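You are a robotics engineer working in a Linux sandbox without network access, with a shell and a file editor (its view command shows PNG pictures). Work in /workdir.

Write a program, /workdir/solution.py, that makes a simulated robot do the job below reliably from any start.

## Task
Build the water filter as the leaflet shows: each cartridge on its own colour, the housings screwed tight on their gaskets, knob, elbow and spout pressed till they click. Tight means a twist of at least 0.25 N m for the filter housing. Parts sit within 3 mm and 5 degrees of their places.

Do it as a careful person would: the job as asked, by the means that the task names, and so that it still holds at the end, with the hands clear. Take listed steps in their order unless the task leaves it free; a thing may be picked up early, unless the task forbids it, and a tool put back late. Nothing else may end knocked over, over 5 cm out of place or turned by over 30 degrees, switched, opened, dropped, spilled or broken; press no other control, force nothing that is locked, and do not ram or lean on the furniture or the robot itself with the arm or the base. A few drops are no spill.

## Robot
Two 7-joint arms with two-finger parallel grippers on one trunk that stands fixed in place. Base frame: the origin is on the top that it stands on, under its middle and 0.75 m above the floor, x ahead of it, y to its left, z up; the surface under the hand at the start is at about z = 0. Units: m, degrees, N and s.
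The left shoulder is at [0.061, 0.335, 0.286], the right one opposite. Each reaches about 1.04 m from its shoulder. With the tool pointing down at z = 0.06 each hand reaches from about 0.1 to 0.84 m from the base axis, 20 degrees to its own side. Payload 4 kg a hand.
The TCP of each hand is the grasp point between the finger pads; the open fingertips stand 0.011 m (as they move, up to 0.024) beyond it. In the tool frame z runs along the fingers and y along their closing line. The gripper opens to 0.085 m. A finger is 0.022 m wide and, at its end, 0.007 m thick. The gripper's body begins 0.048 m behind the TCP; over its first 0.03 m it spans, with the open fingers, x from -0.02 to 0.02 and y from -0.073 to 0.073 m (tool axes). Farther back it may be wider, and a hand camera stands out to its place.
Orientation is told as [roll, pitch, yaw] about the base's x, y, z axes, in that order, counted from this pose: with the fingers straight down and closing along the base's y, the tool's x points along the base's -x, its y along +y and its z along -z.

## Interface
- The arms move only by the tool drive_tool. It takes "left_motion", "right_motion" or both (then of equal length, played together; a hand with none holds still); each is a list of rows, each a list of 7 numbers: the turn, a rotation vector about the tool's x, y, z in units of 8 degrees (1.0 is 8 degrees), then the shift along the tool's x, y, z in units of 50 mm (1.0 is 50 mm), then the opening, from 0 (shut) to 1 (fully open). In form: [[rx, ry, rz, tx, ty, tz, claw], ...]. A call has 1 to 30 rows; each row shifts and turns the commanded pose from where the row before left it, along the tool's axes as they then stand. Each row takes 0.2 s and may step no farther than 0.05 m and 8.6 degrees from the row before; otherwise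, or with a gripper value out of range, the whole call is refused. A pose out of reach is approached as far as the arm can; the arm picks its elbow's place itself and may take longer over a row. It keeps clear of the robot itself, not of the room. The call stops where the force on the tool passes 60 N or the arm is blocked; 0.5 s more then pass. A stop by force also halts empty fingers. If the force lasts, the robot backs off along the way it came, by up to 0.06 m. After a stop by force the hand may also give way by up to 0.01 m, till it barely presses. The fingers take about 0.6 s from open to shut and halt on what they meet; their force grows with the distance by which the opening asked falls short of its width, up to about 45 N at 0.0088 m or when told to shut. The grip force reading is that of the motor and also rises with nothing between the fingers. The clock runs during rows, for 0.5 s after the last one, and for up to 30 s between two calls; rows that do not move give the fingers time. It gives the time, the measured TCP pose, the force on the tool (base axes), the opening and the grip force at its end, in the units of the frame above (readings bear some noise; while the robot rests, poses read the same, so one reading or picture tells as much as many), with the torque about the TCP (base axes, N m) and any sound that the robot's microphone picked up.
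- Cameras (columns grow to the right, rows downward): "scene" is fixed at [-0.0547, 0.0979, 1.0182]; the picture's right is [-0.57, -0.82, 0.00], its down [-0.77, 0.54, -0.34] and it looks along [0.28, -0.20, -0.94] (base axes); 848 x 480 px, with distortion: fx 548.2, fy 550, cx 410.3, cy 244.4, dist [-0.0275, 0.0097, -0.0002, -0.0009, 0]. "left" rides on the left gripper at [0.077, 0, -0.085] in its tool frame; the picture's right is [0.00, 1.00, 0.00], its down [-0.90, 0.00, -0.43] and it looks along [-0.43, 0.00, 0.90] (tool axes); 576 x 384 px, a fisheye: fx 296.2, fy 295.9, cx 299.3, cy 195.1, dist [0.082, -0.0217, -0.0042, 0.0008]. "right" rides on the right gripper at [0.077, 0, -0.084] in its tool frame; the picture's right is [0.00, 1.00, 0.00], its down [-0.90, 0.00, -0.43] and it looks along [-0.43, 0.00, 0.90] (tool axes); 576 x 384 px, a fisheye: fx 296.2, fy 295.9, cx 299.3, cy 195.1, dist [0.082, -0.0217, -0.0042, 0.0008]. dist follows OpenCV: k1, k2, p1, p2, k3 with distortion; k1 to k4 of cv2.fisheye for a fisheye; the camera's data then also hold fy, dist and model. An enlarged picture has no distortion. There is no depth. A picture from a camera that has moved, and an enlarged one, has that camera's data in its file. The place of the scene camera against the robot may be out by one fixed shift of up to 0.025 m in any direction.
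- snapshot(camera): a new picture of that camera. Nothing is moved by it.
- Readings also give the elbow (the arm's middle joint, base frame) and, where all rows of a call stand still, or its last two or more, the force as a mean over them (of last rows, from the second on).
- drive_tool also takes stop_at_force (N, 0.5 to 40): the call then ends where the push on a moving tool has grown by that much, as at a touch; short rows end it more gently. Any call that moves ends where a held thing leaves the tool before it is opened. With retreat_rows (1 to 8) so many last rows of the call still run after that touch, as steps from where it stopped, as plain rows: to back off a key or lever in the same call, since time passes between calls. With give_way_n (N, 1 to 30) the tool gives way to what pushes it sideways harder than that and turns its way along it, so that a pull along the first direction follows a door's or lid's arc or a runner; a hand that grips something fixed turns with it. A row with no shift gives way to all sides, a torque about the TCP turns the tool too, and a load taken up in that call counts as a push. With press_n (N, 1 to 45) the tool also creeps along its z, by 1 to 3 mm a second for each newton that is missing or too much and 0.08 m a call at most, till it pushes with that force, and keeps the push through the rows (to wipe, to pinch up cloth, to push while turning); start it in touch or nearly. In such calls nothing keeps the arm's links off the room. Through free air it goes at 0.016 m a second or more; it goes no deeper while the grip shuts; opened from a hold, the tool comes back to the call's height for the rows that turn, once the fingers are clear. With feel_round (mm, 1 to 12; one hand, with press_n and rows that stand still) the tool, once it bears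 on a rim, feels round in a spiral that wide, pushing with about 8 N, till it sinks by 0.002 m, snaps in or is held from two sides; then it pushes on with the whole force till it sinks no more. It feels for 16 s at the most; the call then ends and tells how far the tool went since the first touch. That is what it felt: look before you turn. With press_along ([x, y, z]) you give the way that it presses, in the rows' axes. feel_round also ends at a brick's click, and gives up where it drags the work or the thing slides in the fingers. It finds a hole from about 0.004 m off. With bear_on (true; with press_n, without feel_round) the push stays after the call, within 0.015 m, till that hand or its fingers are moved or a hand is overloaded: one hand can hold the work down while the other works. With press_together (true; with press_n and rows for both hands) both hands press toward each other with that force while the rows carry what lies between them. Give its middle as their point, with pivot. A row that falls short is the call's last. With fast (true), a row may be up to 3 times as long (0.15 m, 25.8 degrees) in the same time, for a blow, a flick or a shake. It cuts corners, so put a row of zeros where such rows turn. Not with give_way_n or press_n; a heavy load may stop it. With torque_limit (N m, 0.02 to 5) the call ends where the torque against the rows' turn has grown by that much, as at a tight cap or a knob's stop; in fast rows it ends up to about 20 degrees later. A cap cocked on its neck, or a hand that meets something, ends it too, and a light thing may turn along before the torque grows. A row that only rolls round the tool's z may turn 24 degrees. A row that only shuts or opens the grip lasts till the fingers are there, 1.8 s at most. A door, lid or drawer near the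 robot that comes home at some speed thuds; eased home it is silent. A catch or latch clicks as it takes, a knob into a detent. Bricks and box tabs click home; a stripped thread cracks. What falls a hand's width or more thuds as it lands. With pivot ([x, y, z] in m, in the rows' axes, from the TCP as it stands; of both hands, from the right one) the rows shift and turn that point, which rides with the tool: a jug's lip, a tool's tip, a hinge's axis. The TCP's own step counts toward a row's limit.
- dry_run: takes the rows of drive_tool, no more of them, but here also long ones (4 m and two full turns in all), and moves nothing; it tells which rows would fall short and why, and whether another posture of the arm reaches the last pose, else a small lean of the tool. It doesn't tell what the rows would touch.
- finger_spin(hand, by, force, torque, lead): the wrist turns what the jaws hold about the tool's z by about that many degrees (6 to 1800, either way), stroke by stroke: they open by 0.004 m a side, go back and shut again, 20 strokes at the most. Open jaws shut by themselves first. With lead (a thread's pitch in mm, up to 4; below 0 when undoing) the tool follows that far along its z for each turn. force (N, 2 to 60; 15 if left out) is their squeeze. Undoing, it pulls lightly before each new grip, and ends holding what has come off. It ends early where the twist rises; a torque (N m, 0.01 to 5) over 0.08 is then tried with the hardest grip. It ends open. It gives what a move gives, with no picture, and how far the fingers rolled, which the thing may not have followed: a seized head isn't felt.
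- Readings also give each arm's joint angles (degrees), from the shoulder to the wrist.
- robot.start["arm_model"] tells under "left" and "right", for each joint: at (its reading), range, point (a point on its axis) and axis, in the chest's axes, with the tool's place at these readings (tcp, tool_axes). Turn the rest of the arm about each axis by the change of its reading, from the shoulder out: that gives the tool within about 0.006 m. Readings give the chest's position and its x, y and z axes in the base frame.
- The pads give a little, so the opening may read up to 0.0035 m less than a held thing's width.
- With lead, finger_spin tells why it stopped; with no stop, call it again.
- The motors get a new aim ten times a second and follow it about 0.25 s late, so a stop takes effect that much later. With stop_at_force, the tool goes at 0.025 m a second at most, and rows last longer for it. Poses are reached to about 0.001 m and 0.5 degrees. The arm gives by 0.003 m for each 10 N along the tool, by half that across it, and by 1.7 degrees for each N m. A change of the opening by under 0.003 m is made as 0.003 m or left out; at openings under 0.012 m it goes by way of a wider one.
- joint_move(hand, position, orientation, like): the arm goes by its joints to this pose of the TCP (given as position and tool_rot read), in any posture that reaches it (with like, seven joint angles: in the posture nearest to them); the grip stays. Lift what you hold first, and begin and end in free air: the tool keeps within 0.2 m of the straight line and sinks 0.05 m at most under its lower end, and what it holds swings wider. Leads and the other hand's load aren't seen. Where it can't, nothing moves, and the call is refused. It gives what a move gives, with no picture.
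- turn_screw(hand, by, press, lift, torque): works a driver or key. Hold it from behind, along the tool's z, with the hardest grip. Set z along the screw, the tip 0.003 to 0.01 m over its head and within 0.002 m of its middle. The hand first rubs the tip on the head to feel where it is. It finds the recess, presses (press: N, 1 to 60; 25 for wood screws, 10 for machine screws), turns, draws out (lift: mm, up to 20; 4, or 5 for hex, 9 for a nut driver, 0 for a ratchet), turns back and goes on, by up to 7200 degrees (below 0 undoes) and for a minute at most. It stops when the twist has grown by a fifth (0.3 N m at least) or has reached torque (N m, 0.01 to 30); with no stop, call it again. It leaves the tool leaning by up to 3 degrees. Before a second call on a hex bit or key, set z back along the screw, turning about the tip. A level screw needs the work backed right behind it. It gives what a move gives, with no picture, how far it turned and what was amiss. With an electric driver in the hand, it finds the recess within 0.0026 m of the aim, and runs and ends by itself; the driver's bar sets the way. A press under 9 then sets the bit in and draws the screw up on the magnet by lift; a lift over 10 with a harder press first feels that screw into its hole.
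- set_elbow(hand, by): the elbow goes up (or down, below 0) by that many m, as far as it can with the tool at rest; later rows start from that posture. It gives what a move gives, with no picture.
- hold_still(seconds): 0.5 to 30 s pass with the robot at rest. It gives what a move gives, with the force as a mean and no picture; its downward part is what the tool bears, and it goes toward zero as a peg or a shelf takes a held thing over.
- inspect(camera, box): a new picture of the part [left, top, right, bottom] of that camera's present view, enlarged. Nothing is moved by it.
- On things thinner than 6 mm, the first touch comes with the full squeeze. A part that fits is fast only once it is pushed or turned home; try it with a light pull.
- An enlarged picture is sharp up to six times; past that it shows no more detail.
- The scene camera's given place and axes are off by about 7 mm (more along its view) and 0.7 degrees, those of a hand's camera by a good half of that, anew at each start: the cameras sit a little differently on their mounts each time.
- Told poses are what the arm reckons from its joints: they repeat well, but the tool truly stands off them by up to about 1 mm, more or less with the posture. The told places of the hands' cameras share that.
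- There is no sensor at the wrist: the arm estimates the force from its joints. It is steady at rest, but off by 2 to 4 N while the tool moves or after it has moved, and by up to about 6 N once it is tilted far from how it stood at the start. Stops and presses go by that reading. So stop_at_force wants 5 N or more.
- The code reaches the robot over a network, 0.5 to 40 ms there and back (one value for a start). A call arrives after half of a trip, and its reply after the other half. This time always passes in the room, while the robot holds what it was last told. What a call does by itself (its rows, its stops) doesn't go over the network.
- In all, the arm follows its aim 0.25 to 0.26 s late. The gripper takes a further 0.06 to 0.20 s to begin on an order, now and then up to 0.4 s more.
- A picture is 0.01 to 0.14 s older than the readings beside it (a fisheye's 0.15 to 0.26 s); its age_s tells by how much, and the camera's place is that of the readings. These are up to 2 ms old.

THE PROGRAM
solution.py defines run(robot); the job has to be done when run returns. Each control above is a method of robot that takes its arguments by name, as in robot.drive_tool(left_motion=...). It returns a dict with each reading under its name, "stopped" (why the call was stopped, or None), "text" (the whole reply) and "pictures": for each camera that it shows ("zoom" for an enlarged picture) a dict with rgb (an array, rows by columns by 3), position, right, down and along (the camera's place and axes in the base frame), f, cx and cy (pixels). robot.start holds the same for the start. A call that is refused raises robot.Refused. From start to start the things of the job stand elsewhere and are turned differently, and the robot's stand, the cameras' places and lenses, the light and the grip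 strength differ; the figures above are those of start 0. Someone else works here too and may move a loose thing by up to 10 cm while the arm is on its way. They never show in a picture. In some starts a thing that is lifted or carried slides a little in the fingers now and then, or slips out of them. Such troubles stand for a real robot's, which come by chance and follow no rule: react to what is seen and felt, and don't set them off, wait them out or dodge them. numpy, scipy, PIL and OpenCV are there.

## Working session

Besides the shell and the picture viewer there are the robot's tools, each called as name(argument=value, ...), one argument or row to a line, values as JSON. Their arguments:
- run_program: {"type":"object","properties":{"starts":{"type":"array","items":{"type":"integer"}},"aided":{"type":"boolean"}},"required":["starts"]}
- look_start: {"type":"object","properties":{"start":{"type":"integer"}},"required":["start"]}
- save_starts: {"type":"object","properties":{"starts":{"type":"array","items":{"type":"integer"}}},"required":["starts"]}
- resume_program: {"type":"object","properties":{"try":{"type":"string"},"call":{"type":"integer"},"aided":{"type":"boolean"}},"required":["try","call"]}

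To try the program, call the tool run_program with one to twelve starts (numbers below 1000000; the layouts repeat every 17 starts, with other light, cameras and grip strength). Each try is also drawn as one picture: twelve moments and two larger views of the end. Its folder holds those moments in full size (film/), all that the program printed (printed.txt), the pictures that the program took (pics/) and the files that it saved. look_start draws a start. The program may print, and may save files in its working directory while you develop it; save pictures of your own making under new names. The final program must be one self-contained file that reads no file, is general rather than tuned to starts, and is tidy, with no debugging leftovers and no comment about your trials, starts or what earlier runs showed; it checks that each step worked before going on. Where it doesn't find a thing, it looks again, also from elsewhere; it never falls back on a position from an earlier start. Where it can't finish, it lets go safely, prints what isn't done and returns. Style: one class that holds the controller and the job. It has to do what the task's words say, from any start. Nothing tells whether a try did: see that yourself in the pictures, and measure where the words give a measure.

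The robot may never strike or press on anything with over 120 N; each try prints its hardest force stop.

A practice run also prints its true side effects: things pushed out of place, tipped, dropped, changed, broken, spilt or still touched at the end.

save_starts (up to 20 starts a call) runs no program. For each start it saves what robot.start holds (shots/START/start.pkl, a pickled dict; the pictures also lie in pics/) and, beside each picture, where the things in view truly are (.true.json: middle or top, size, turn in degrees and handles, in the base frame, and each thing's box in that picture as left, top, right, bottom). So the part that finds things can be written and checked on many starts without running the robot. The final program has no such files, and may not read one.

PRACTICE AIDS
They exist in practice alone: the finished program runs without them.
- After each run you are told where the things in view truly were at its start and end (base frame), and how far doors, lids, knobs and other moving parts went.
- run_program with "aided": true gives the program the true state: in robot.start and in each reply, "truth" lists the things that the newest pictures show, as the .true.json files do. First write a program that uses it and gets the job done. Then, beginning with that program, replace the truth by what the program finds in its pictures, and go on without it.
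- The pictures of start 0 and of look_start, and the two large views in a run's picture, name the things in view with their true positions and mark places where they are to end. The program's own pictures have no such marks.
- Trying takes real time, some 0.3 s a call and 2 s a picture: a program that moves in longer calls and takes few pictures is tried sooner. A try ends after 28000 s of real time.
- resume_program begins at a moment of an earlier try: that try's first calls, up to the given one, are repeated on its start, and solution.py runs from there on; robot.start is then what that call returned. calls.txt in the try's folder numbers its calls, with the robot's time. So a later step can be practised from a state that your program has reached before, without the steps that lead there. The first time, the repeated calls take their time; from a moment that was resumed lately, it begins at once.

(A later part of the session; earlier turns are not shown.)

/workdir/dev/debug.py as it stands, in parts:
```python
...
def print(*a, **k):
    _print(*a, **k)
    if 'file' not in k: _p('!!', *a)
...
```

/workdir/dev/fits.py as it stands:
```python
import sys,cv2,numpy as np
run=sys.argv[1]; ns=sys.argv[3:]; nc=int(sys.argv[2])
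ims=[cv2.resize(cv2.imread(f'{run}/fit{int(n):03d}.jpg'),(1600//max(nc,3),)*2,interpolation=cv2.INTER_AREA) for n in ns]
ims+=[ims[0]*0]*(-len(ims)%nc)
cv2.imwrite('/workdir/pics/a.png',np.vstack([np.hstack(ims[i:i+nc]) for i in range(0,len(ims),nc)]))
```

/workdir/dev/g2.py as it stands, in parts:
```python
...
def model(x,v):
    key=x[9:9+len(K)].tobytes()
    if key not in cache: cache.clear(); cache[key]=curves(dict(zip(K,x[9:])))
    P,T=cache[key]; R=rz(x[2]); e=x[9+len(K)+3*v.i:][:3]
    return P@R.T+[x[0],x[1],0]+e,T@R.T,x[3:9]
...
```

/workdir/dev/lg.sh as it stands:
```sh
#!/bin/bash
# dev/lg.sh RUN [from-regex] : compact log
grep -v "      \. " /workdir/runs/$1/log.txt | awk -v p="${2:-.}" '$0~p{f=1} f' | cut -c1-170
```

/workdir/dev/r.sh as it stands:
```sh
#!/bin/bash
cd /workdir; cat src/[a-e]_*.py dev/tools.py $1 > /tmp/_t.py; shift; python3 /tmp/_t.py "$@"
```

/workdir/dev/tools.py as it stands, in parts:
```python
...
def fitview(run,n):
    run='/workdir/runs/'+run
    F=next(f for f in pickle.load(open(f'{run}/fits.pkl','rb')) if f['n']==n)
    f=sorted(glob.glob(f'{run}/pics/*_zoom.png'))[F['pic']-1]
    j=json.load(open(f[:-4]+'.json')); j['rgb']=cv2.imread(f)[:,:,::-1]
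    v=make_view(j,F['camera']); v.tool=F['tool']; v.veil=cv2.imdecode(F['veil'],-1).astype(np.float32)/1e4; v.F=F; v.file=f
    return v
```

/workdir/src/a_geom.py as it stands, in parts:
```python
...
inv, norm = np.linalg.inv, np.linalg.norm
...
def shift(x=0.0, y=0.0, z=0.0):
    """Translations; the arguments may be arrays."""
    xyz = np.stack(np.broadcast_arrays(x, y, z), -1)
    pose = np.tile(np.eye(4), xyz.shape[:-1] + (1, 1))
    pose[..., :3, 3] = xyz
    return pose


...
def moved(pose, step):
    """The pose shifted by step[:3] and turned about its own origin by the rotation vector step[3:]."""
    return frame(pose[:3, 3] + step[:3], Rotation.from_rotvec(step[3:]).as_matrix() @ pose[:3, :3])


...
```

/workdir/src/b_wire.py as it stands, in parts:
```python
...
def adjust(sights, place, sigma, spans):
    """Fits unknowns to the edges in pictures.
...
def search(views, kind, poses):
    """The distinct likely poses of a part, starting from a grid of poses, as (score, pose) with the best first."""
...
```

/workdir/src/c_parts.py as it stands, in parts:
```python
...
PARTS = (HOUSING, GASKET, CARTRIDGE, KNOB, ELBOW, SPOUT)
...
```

```bash
cd /workdir; dev/lg.sh 017_start7 "INSTALL cartridge" | head -26; echo; dev/lg.sh 017_start3 "INSTALL cartridge" | grep examine; dev/lg.sh 017_start3 "INSTALL gasket" | grep "examine\|strip" | head -4; echo; awk '/ insert/{f=1} f' runs/017_start4/log.txt | cut -c1-210 | head -42
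```

```text
 321.0 INSTALL cartridge
 321.0   plan cartridge right cost 0.0 tilt 0 w 0.035 [0.237  0.1565 0.0478] lean 0 
 341.2    follow cartridge #51 0.68 True d (2.6 -1.6 1.2|-0.5 0.2 0.0)
 346.3    follow cartridge #52 0.59 True d (-0.1 -0.1 -1.4|-0.1 -0.1 0.0)
 350.2   insert
 355.6    load #53 0.45 #54 0.45 d (0.4 0.0 -0.0|0.0 0.2 0.0)
 355.6    follow base #55 0.58 True d (0.5 -0.2 -0.1|0.0 -0.0 0.1)
 358.4    load #56 0.42 #57 0.42 d (-0.1 -0.0 0.0|-0.1 -0.0 -0.0)
 358.4    follow base #58 0.47 True d (0.3 -0.1 -0.4|-0.0 0.0 0.1)
 368.6    follow base #59 0.47 True d (-0.4 0.0 0.3|-0.0 0.0 -0.1)
 368.6    examine #60 0.64 (0.3 0.1 33.0|-1.1 -0.4 90.0) lean 1.0 False
 368.6 !! cartridge: the cartridge doesn't sit right
 368.6   plan cartridge right cost 0.0 tilt 1 w 0.035 [ 0.3572 -0.0657  0.0742] lean 1 
 372.8    follow cartridge #61 0.62 True d (0.1 0.4 0.8|0.3 -0.0 -0.0)
 376.5    follow cartridge #62 0.57 True d (0.2 0.2 -1.4|0.0 -0.2 0.0)
 380.6   insert
 383.9    load #63 0.45 #64 0.45 d (0.1 -0.0 0.2|-0.0 0.4 0.0)
 383.9    follow base #65 0.62 True d (0.1 -0.1 0.2|0.0 -0.0 0.0)
 387.4    load #66 0.41 #67 0.41 d (-0.2 0.0 -0.1|-0.0 -0.1 0.0)
 387.4    follow base #68 0.40 True d (0.1 0.3 -0.2|0.0 0.0 0.1)
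 397.2    follow base #69 0.50 True d (-0.2 0.0 0.0|-0.0 0.0 -0.2)
 397.2    examine #70 0.62 (0.3 0.2 32.8|-1.0 -0.4 90.0) lean 1.0 False
 397.2 !! cartridge: the cartridge doesn't sit right
 397.2   plan cartridge right cost 0.0 tilt 1 w 0.035 [ 0.3572 -0.0656  0.0741] lean 1 
 401.3    follow cartridge #71 0.62 True d (0.1 -0.0 0.3|0.1 0.2 -0.0)
 405.8    follow cartridge #72 0.53 True d (0.1 0.2 -0.9|0.0 -0.3 0.0)

 397.4    examine #60 0.66 (0.2 -0.4 32.1|-1.5 0.5 40.7) lean 1.5 False
 435.4    examine #70 0.70 (0.2 -0.1 33.5|-0.8 0.6 -65.0) lean 0.9 False
 467.8    examine #80 0.67 (0.2 -0.4 33.1|-1.1 0.7 -50.2) lean 1.3 False
 498.0    examine #90 0.69 (0.1 -0.0 33.4|-0.7 0.6 -50.0) lean 0.9 False
 528.5    examine #100 0.71 (0.0 0.2 33.3|-0.6 0.5 -40.1) lean 0.8 False
 561.3    examine #110 0.69 (0.1 0.3 33.4|-0.5 0.5 -40.1) lean 0.7 False
 593.2    examine #120 0.68 (0.3 -0.1 33.3|-0.5 0.7 -30.1) lean 0.8 False
 638.1    examine #130 0.70 (-0.2 0.3 32.2|-0.3 1.0 -89.9) lean 1.0 False
 686.6    examine #140 0.66 (-1.0 0.3 32.9|-0.8 2.0 -70.0) lean 2.1 False
 728.9    examine #150 0.73 (-0.9 0.4 33.0|-0.6 1.2 -55.3) lean 1.3 False
 770.8    examine #160 0.70 (-0.3 0.2 33.5|-0.6 1.1 -49.8) lean 1.2 False
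 811.4    examine #170 0.73 (0.2 0.4 32.8|-0.5 1.3 -49.7) lean 1.4 False
 852.8    examine #180 0.66 (-0.5 -0.1 33.4|-0.6 1.2 -49.7) lean 1.3 False
 884.0    examine #190 0.68 (-0.1 0.2 33.4|-0.4 0.9 -55.0) lean 0.9 False
 918.0    examine #200 0.67 (-0.3 0.1 33.6|-0.7 1.0 -69.8) lean 1.1 False
 952.4    examine #210 0.70 (-0.3 0.4 33.6|-0.8 1.1 -79.9) lean 1.3 False
 245.0    examine #30 0.68 (-0.7 -0.6 30.1|-0.1 0.1 0.0) lean 0.2 False
 292.0    examine #40 0.68 (-0.7 -1.1 29.4|0.6 0.7 0.0) lean 0.9 False
 332.0    examine #50 0.69 (-1.2 0.0 29.1|1.5 -0.7 0.0) lean 1.6 False
 397.4    examine #60 0.66 (0.2 -0.4 32.1|-1.5 0.5 40.7) lean 1.5 False

 128.7   insert
 130.4       . d r 5 [355.7, -475.1, 199.6] F [0.6, 2.2, 1.9] T -0.25 w 0.018 q [-2, 82] 
 137.0       . j r 0 [238.7, -260.3, 200.0] F [1.1, 0.1, -0.1] T 0.02 w 0.018 q [1, -34] 
 138.3       . d r 4 [237.6, -260.8, 121.5] F [-0.2, 2.4, -0.2] T 0.09 w 0.018 q [1, -26] 
 139.3    load #3 0.54 #4 0.54 d (-1.7 -0.1 1.1|-0.6 -2.5 -0.4)
 139.3    follow base #5 0.71 True d (-1.0 1.1 0.0|0.0 -0.0 0.0)
 140.3       . d r 1 [237.5, -259.1, 121.8] F [0.2, 1.4, 0.1] T -0.06 w 0.018 q [0, -30] 
 141.0       . d r 1 [237.8, -259.0, 122.8] F [-0.4, 2.0, -0.3] T -0.07 w 0.018 q [0, -30] 
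 141.7       . d r 1 [236.0, -259.5, 122.7] F [0.6, 0.4, 1.3] T -0.03 w 0.018 q [0, -30] 
 141.7       . settled (-0.9 0.6 -0.0|-0.1 0.3 -0.1)
 143.2       . d r 5 [237.0, -259.7, 99.6] F [0.8, 0.2, 1.4] T 0.16 w 0.018 q [0, -26] 8 
 144.2    load #6 0.61 #7 0.61 d (0.2 0.2 0.4|-0.3 1.0 -0.1)
 144.2    follow base #8 0.72 True d (0.1 0.1 -0.3|-0.0 -0.0 0.1)
 145.2       . d r 1 [237.3, -260.0, 100.8] F [0.6, 3.1, 0.8] T 0.2 w 0.018 q [0, -24] 
 145.2       . settled (-0.5 0.2 -0.2|0.3 0.2 0.1)
 148.6       . d r 25 [237.7, -260.1, 90.8] F [1.5, 4.0, 1.3] T 0.33 w 0.018 q [-1, -23] 7 stopped in row 14 (right hand): the force on the tool changed by as much as was asked; the commanded pose now 
 149.5       . d r 2 [237.7, -260.1, 90.8] F [1.3, 3.9, 4.5] T 0.33 w 0.018 q [-1, -23] 
 150.4       . d r 2 [237.7, -260.1, 90.8] F [0.6, 4.1, 10.8] T 0.32 w 0.018 q [-1, -23] 
 151.3       . d r 2 [237.7, -260.1, 90.8] F [0.6, 4.2, 14.1] T 0.33 w 0.018 q [-1, -23] 
 152.2       . d r 2 [237.7, -260.1, 90.8] F [0.3, 4.3, 20.6] T 0.32 w 0.018 q [-1, -23] 
 153.1       . d r 2 [237.7, -260.1, 90.8] F [0.2, 4.6, 23.7] T 0.32 w 0.018 q [-1, -23] 
 154.1       . d r 2 [237.7, -260.2, 90.7] F [-0.2, 5.0, 30.5] T 0.33 w 0.018 q [-1, -23] 
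 155.0       . d r 2 [237.7, -260.2, 90.7] F [-0.4, 5.0, 33.6] T 0.32 w 0.018 q [-1, -23] 
 155.9       . d r 2 [237.7, -260.2, 90.7] F [-0.7, 5.6, 39.4] T 0.32 w 0.018 q [-1, -23] 
 156.8       . d r 2 [237.7, -260.2, 90.7] F [-0.7, 5.6, 43.2] T 0.32 w 0.018 q [-1, -23] 
 157.7       . d r 2 [237.7, -260.2, 90.7] F [-0.8, 5.9, 46.5] T 0.32 w 0.018 q [-1, -23] 
 158.6       . d r 2 [237.6, -260.0, 90.5] F [-1.3, 6.9, 52.1] T 0.31 w 0.018 q [-1, -23] 
 159.5       . d r 2 [237.5, -259.9, 90.5] F [1.2, 4.1, 4.5] T 0.32 w 0.018 q [-1, -23] 
 159.5    press False
 160.8       . d r 3 [237.9, -260.0, 89.5] F [0.3, 1.4, 2.2] T 0.25 w 0.0317 q [-1, -22] 
 161.9       . d r 3 [238.0, -260.4, 119.5] F [2.1, 1.2, -0.1] T 0.06 w 0.0317 q [0, -26] 
 163.0    follow base #9 0.76 True d (-0.0 -0.0 0.1|-0.1 -0.0 -0.0)
 163.0 !! elbow: the elbow doesn't show on its seat
 163.0   survey
 165.9       . j r 0 [216.6, -256.2, 336.6] F [1.2, -0.3, -2.5] T -0.2 w 0.0317 q [-1, 2] 
 167.7       . d r 3 [216.7, -256.2, 336.5] F [0.1, 0.2, -2.5] T -0.17 w 0.0847 q [-1, 2] 
 182.3       . j r 0 [245.7, -477.1, 368.7] F [-0.4, 2.3, 1.7] T 0.0 w 0.0847 q [1, 1] 
 185.7       . j r 0 [0.1, -630.0, 379.8] F [2.2, 1.7, 0.3] T -0.08 w 0.0847 q [12, 1] 
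 189.6       . j l 0 [323.5, -129.3, 336.8] F [-1.2, 1.0, 0.5] T 0.07 w 0.0852 q [-2, -1] 
 190.6   found elbow [ 0.021  -0.1222  0.0166] lean 90 0.40 
 208.3       . j l 0 [459.6, 420.1, 419.8] F [-1.0, -0.2, 0.1] T -0.11 w 0.0852 q [2, 3] 
 212.3       . j r 0 [288.4, -396.8, 336.2] F [-1.2, -2.1, -0.4] T -0.02 w 0.0847 q [0, 1] 
```

```bash
cd /workdir; awk '/plan elbow/{f=1} f' runs/017_start4/log.txt | cut -c1-170 | head -18; grep "found elbow" runs/017_start4/log.txt | head -1; python3 dev/fits.py runs/017_start4 3 1 2 3 6 8 10
```

```text
 105.5   plan elbow right cost 2.9 tilt 18 w 0.018 [ 0.355  -0.4891  0.0213] lean 0 
 110.4       . j l 0 [460.3, 420.2, 420.0] F [-1.0, 0.3, 0.9] T 0.02 w 0.0852 q [1, 3] 
 115.2       . j r 0 [354.1, -474.8, 179.3] F [1.8, 0.1, 1.6] T -0.3 w 0.0852 q [-1, 81] 
 116.6       . d r 4 [354.7, -475.8, 82.4] F [2.7, -0.3, 2.5] T -0.22 w 0.0852 q [6, 64] 
 118.1       . d r 3 [355.1, -476.0, 82.5] F [1.7, 3.1, 2.2] T -0.25 w 0.0324 q [6, 64] 
 119.1    follow elbow #1 0.60 True d (0.3 -0.4 -1.1|-0.1 -0.2 -0.5)
 120.0       . d r 1 [355.3, -476.4, 81.4] F [1.9, 1.4, 1.6] T -0.26 w 0.0324 q [7, 62] 
 120.7       . d r 1 [355.6, -475.4, 80.4] F [2.0, 1.2, 1.4] T -0.22 w 0.0324 q [6, 64] 
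 121.4       . d r 1 [355.1, -476.1, 81.3] F [0.5, 2.9, 1.3] T -0.24 w 0.0324 q [6, 63] 
 121.4       . settled (-0.4 -0.1 -0.3|-0.3 0.1 0.1)
 123.3       . d r 7 [355.1, -475.3, 48.3] F [0.7, 2.9, 2.4] T -0.02 w 0.0324 q [13, 56] 8 
 124.3    follow elbow #2 0.58 True d (0.0 -0.1 0.5|-0.6 0.4 -0.1)
 125.2       . d r 1 [355.4, -475.5, 48.7] F [0.0, 3.6, 1.8] T -0.05 w 0.0324 q [12, 56] 
 125.2       . settled (0.3 -0.0 0.4|0.3 0.0 -0.2)
 126.7       . d r 3 [355.4, -475.5, 48.8] F [0.0, 3.5, 1.8] T -0.04 w 0.018 q [12, 56] 
 128.7       . d r 7 [356.2, -476.0, 79.4] F [-0.5, 1.3, -0.5] T -0.16 w 0.018 q [6, 62] 20 
 128.7   insert
 130.4       . d r 5 [355.7, -475.1, 199.6] F [0.6, 2.2, 1.9] T -0.25 w 0.018 q [-2, 82] 
  84.2   found elbow [ 0.355  -0.4891  0.0213] lean 0 0.58 
```

View /workdir/pics/a.png

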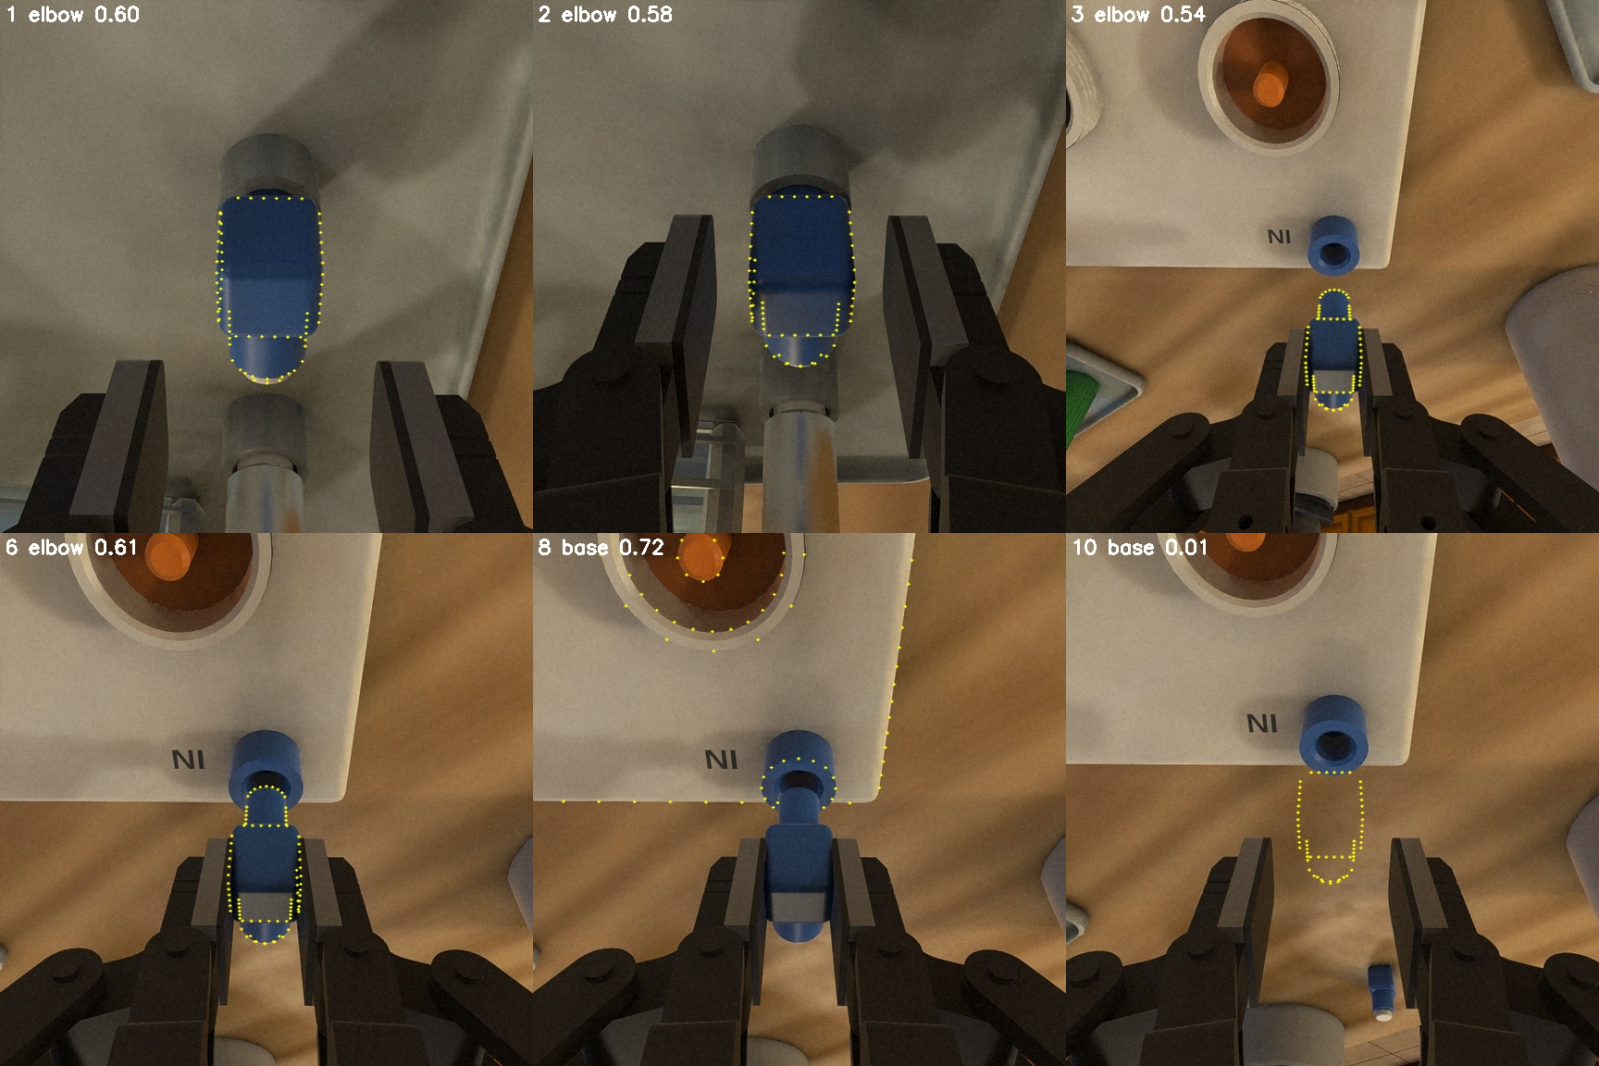

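```bash
cd /workdir; cat > dev/t3.py <<'E'
def refine2(views, model, pose, sigma, span, slack):
    pivot = shift(*model[:, :3].mean(0))
    def pose_at(step): return moved(pose @ pivot, step[:6]) @ inv(pivot)
    def place(step):
        seen=[inv(v.camera)@pose_at(step) for v in views]
        return [shift(*(s*(p@pivot)[:3,3]))@p for s,p in zip(step[6:],seen)]
    x=adjust([(v,model) for v in views],place,[*sigma[:3],*np.radians(sigma[3:]),*[slack]*len(views)],np.geomspace(span,.0005,7))
    return pose_at(x),x[6:]
import re
for run in ['013_start7','015_start7','015_start1','015_start3','015_start4','017_start7','017_start3','017_start4']:
    L=open(f'runs/{run}/log.txt').read().split('\n'); bz=[float(re.search(r'base \(\S+ \S+ (\S+)\|',l)[1]) for l in L if 'calibrated' in l]
    prev=None; cnt={}
    for l in L:
        if ' plan ' in l: hand=l.split()[3]
        m=re.search(r'follow (elbow|knob|cartridge|gasket|housing) #(\d+) \S+ True',l)
        if not m: continue
        n=int(m[2])
        if prev==n-1:
            K={k.name:k for k in PARTS}[m[1]]; vs=[fitview(run,n-1),fitview(run,n)]; p=vs[1].F['pose']
            if p[2,3]>0.02: continue
            q,s=refine2(vs,K.wires,p,(.005,.005,.005,.5,.5,3),.0015,.03)
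            print(run,hand[0],m[1],'base z',bz[hand=='right'],'single %.1f %.1f'%(vs[0].F['pose'][2,3]*1e3,p[2,3]*1e3),'two %.1f'%(q[2,3]*1e3),(s*100).round(1))
        prev=n
E
dev/r.sh dev/t3.py
```

```text
013_start7 r elbow base z -1.0 single 3.2 3.2 two 3.0 [0.3 0.4]
013_start7 r knob base z -1.0 single 2.2 2.6 two 3.5 [0.9 1. ]
013_start7 r gasket base z -1.0 single 10.9 10.9 two 12.2 [1.1 1.2]
013_start7 l gasket base z -0.8 single 11.7 11.5 two 9.7 [-1.6 -1.6]
013_start7 l gasket base z -0.8 single 11.5 11.5 two 11.9 [0.6 0.3]
013_start7 l gasket base z -0.8 single 11.5 11.6 two 11.2 [-0.2 -0.4]
013_start7 l gasket base z -0.8 single 11.6 11.7 two 12.2 [-2.   0.4]
013_start7 l gasket base z -0.8 single 11.7 11.6 two 10.5 [-1.  -0.8]
015_start7 r elbow base z -1.1 single 3.3 3.4 two 3.1 [ 0.3 -0.1]
015_start7 r knob base z -1.1 single 2.9 2.5 two 2.3 [-0.4 -0.1]
015_start7 r gasket base z -1.1 single 10.8 11.0 two 9.6 [-0.9 -1.3]
015_start7 r gasket base z -1.1 single 10.8 10.7 two 11.0 [0.1 0.3]
015_start7 l gasket base z -0.8 single 11.5 11.6 two 9.9 [-1.3 -1.5]
015_start7 l gasket base z -0.8 single 11.6 11.2 two 11.9 [-0.1  0.5]
015_start7 l gasket base z -0.8 single 11.2 11.2 two 11.1 [-0.1 -0.1]
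015_start1 r elbow base z 0.0 single 3.9 3.3 two 1.7 [-0.5  0.3]
015_start1 r housing base z 0.0 single 3.1 3.8 two 4.6 [2.2 0.5]
015_start1 l housing base z 0.3 single 2.0 1.2 two -0.9 [-2.2 -1.6]
015_start3 r elbow base z -0.6 single 3.8 3.7 two 2.9 [-1.1 -0.5]
015_start3 r knob base z -0.6 single 2.4 3.1 two 4.4 [0.7 1. ]
015_start3 r gasket base z -0.6 single 11.6 11.5 two 9.5 [-1.6 -1.7]
015_start3 l gasket base z -0.2 single 11.2 11.2 two 12.6 [1.1 1.3]
015_start4 r elbow base z -0.8 single 1.5 2.1 two 2.3 [0.9 0.8]
017_start7 r elbow base z -1.0 single 2.8 3.2 two 3.5 [0.8 0.6]
017_start7 r knob base z -1.0 single 2.9 2.9 two 3.6 [0.5 0.8]
017_start7 r gasket base z -1.0 single 10.7 10.6 two 10.1 [-0.5 -0.3]
017_start7 l gasket base z -0.8 single 11.8 11.5 two 10.8 [-0.7 -0.7]
017_start7 l gasket base z -0.8 single 11.7 11.5 two 9.4 [-2.2 -1.8]
017_start7 r cartridge base z -1.0 single 6.5 5.0 two 2.8 [-2.3 -1.9]
017_start3 r elbow base z -0.7 single 3.1 2.8 two 3.7 [0.6 1.5]
017_start3 r knob base z -0.7 single 2.9 3.4 two 3.5 [0.4 0.1]
017_start3 r gasket base z -0.7 single 11.5 11.5 two 10.6 [-0.5 -1. ]
017_start3 l gasket base z -0.3 single 11.1 11.6 two 12.9 [1.3 1.4]
017_start3 l gasket base z -0.3 single 11.4 11.4 two 9.9 [-1.2 -1.4]
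017_start3 r cartridge base z -0.7 single 6.7 5.4 two 5.0 [-1.3  0.4]
017_start3 r cartridge base z -0.7 single 7.0 6.0 two 4.4 [-1.7 -1.2]
017_start3 r cartridge base z -0.7 single 6.6 5.8 two 4.6 [-1.3 -0.5]
017_start4 r elbow base z -0.7 single 1.2 1.6 two 2.5 [0.7 1. ]
```

```bash
cd /workdir; python3 dev/fits.py runs/017_start3 3 51 52 53 56 58 60
```

```text
(no output)
```

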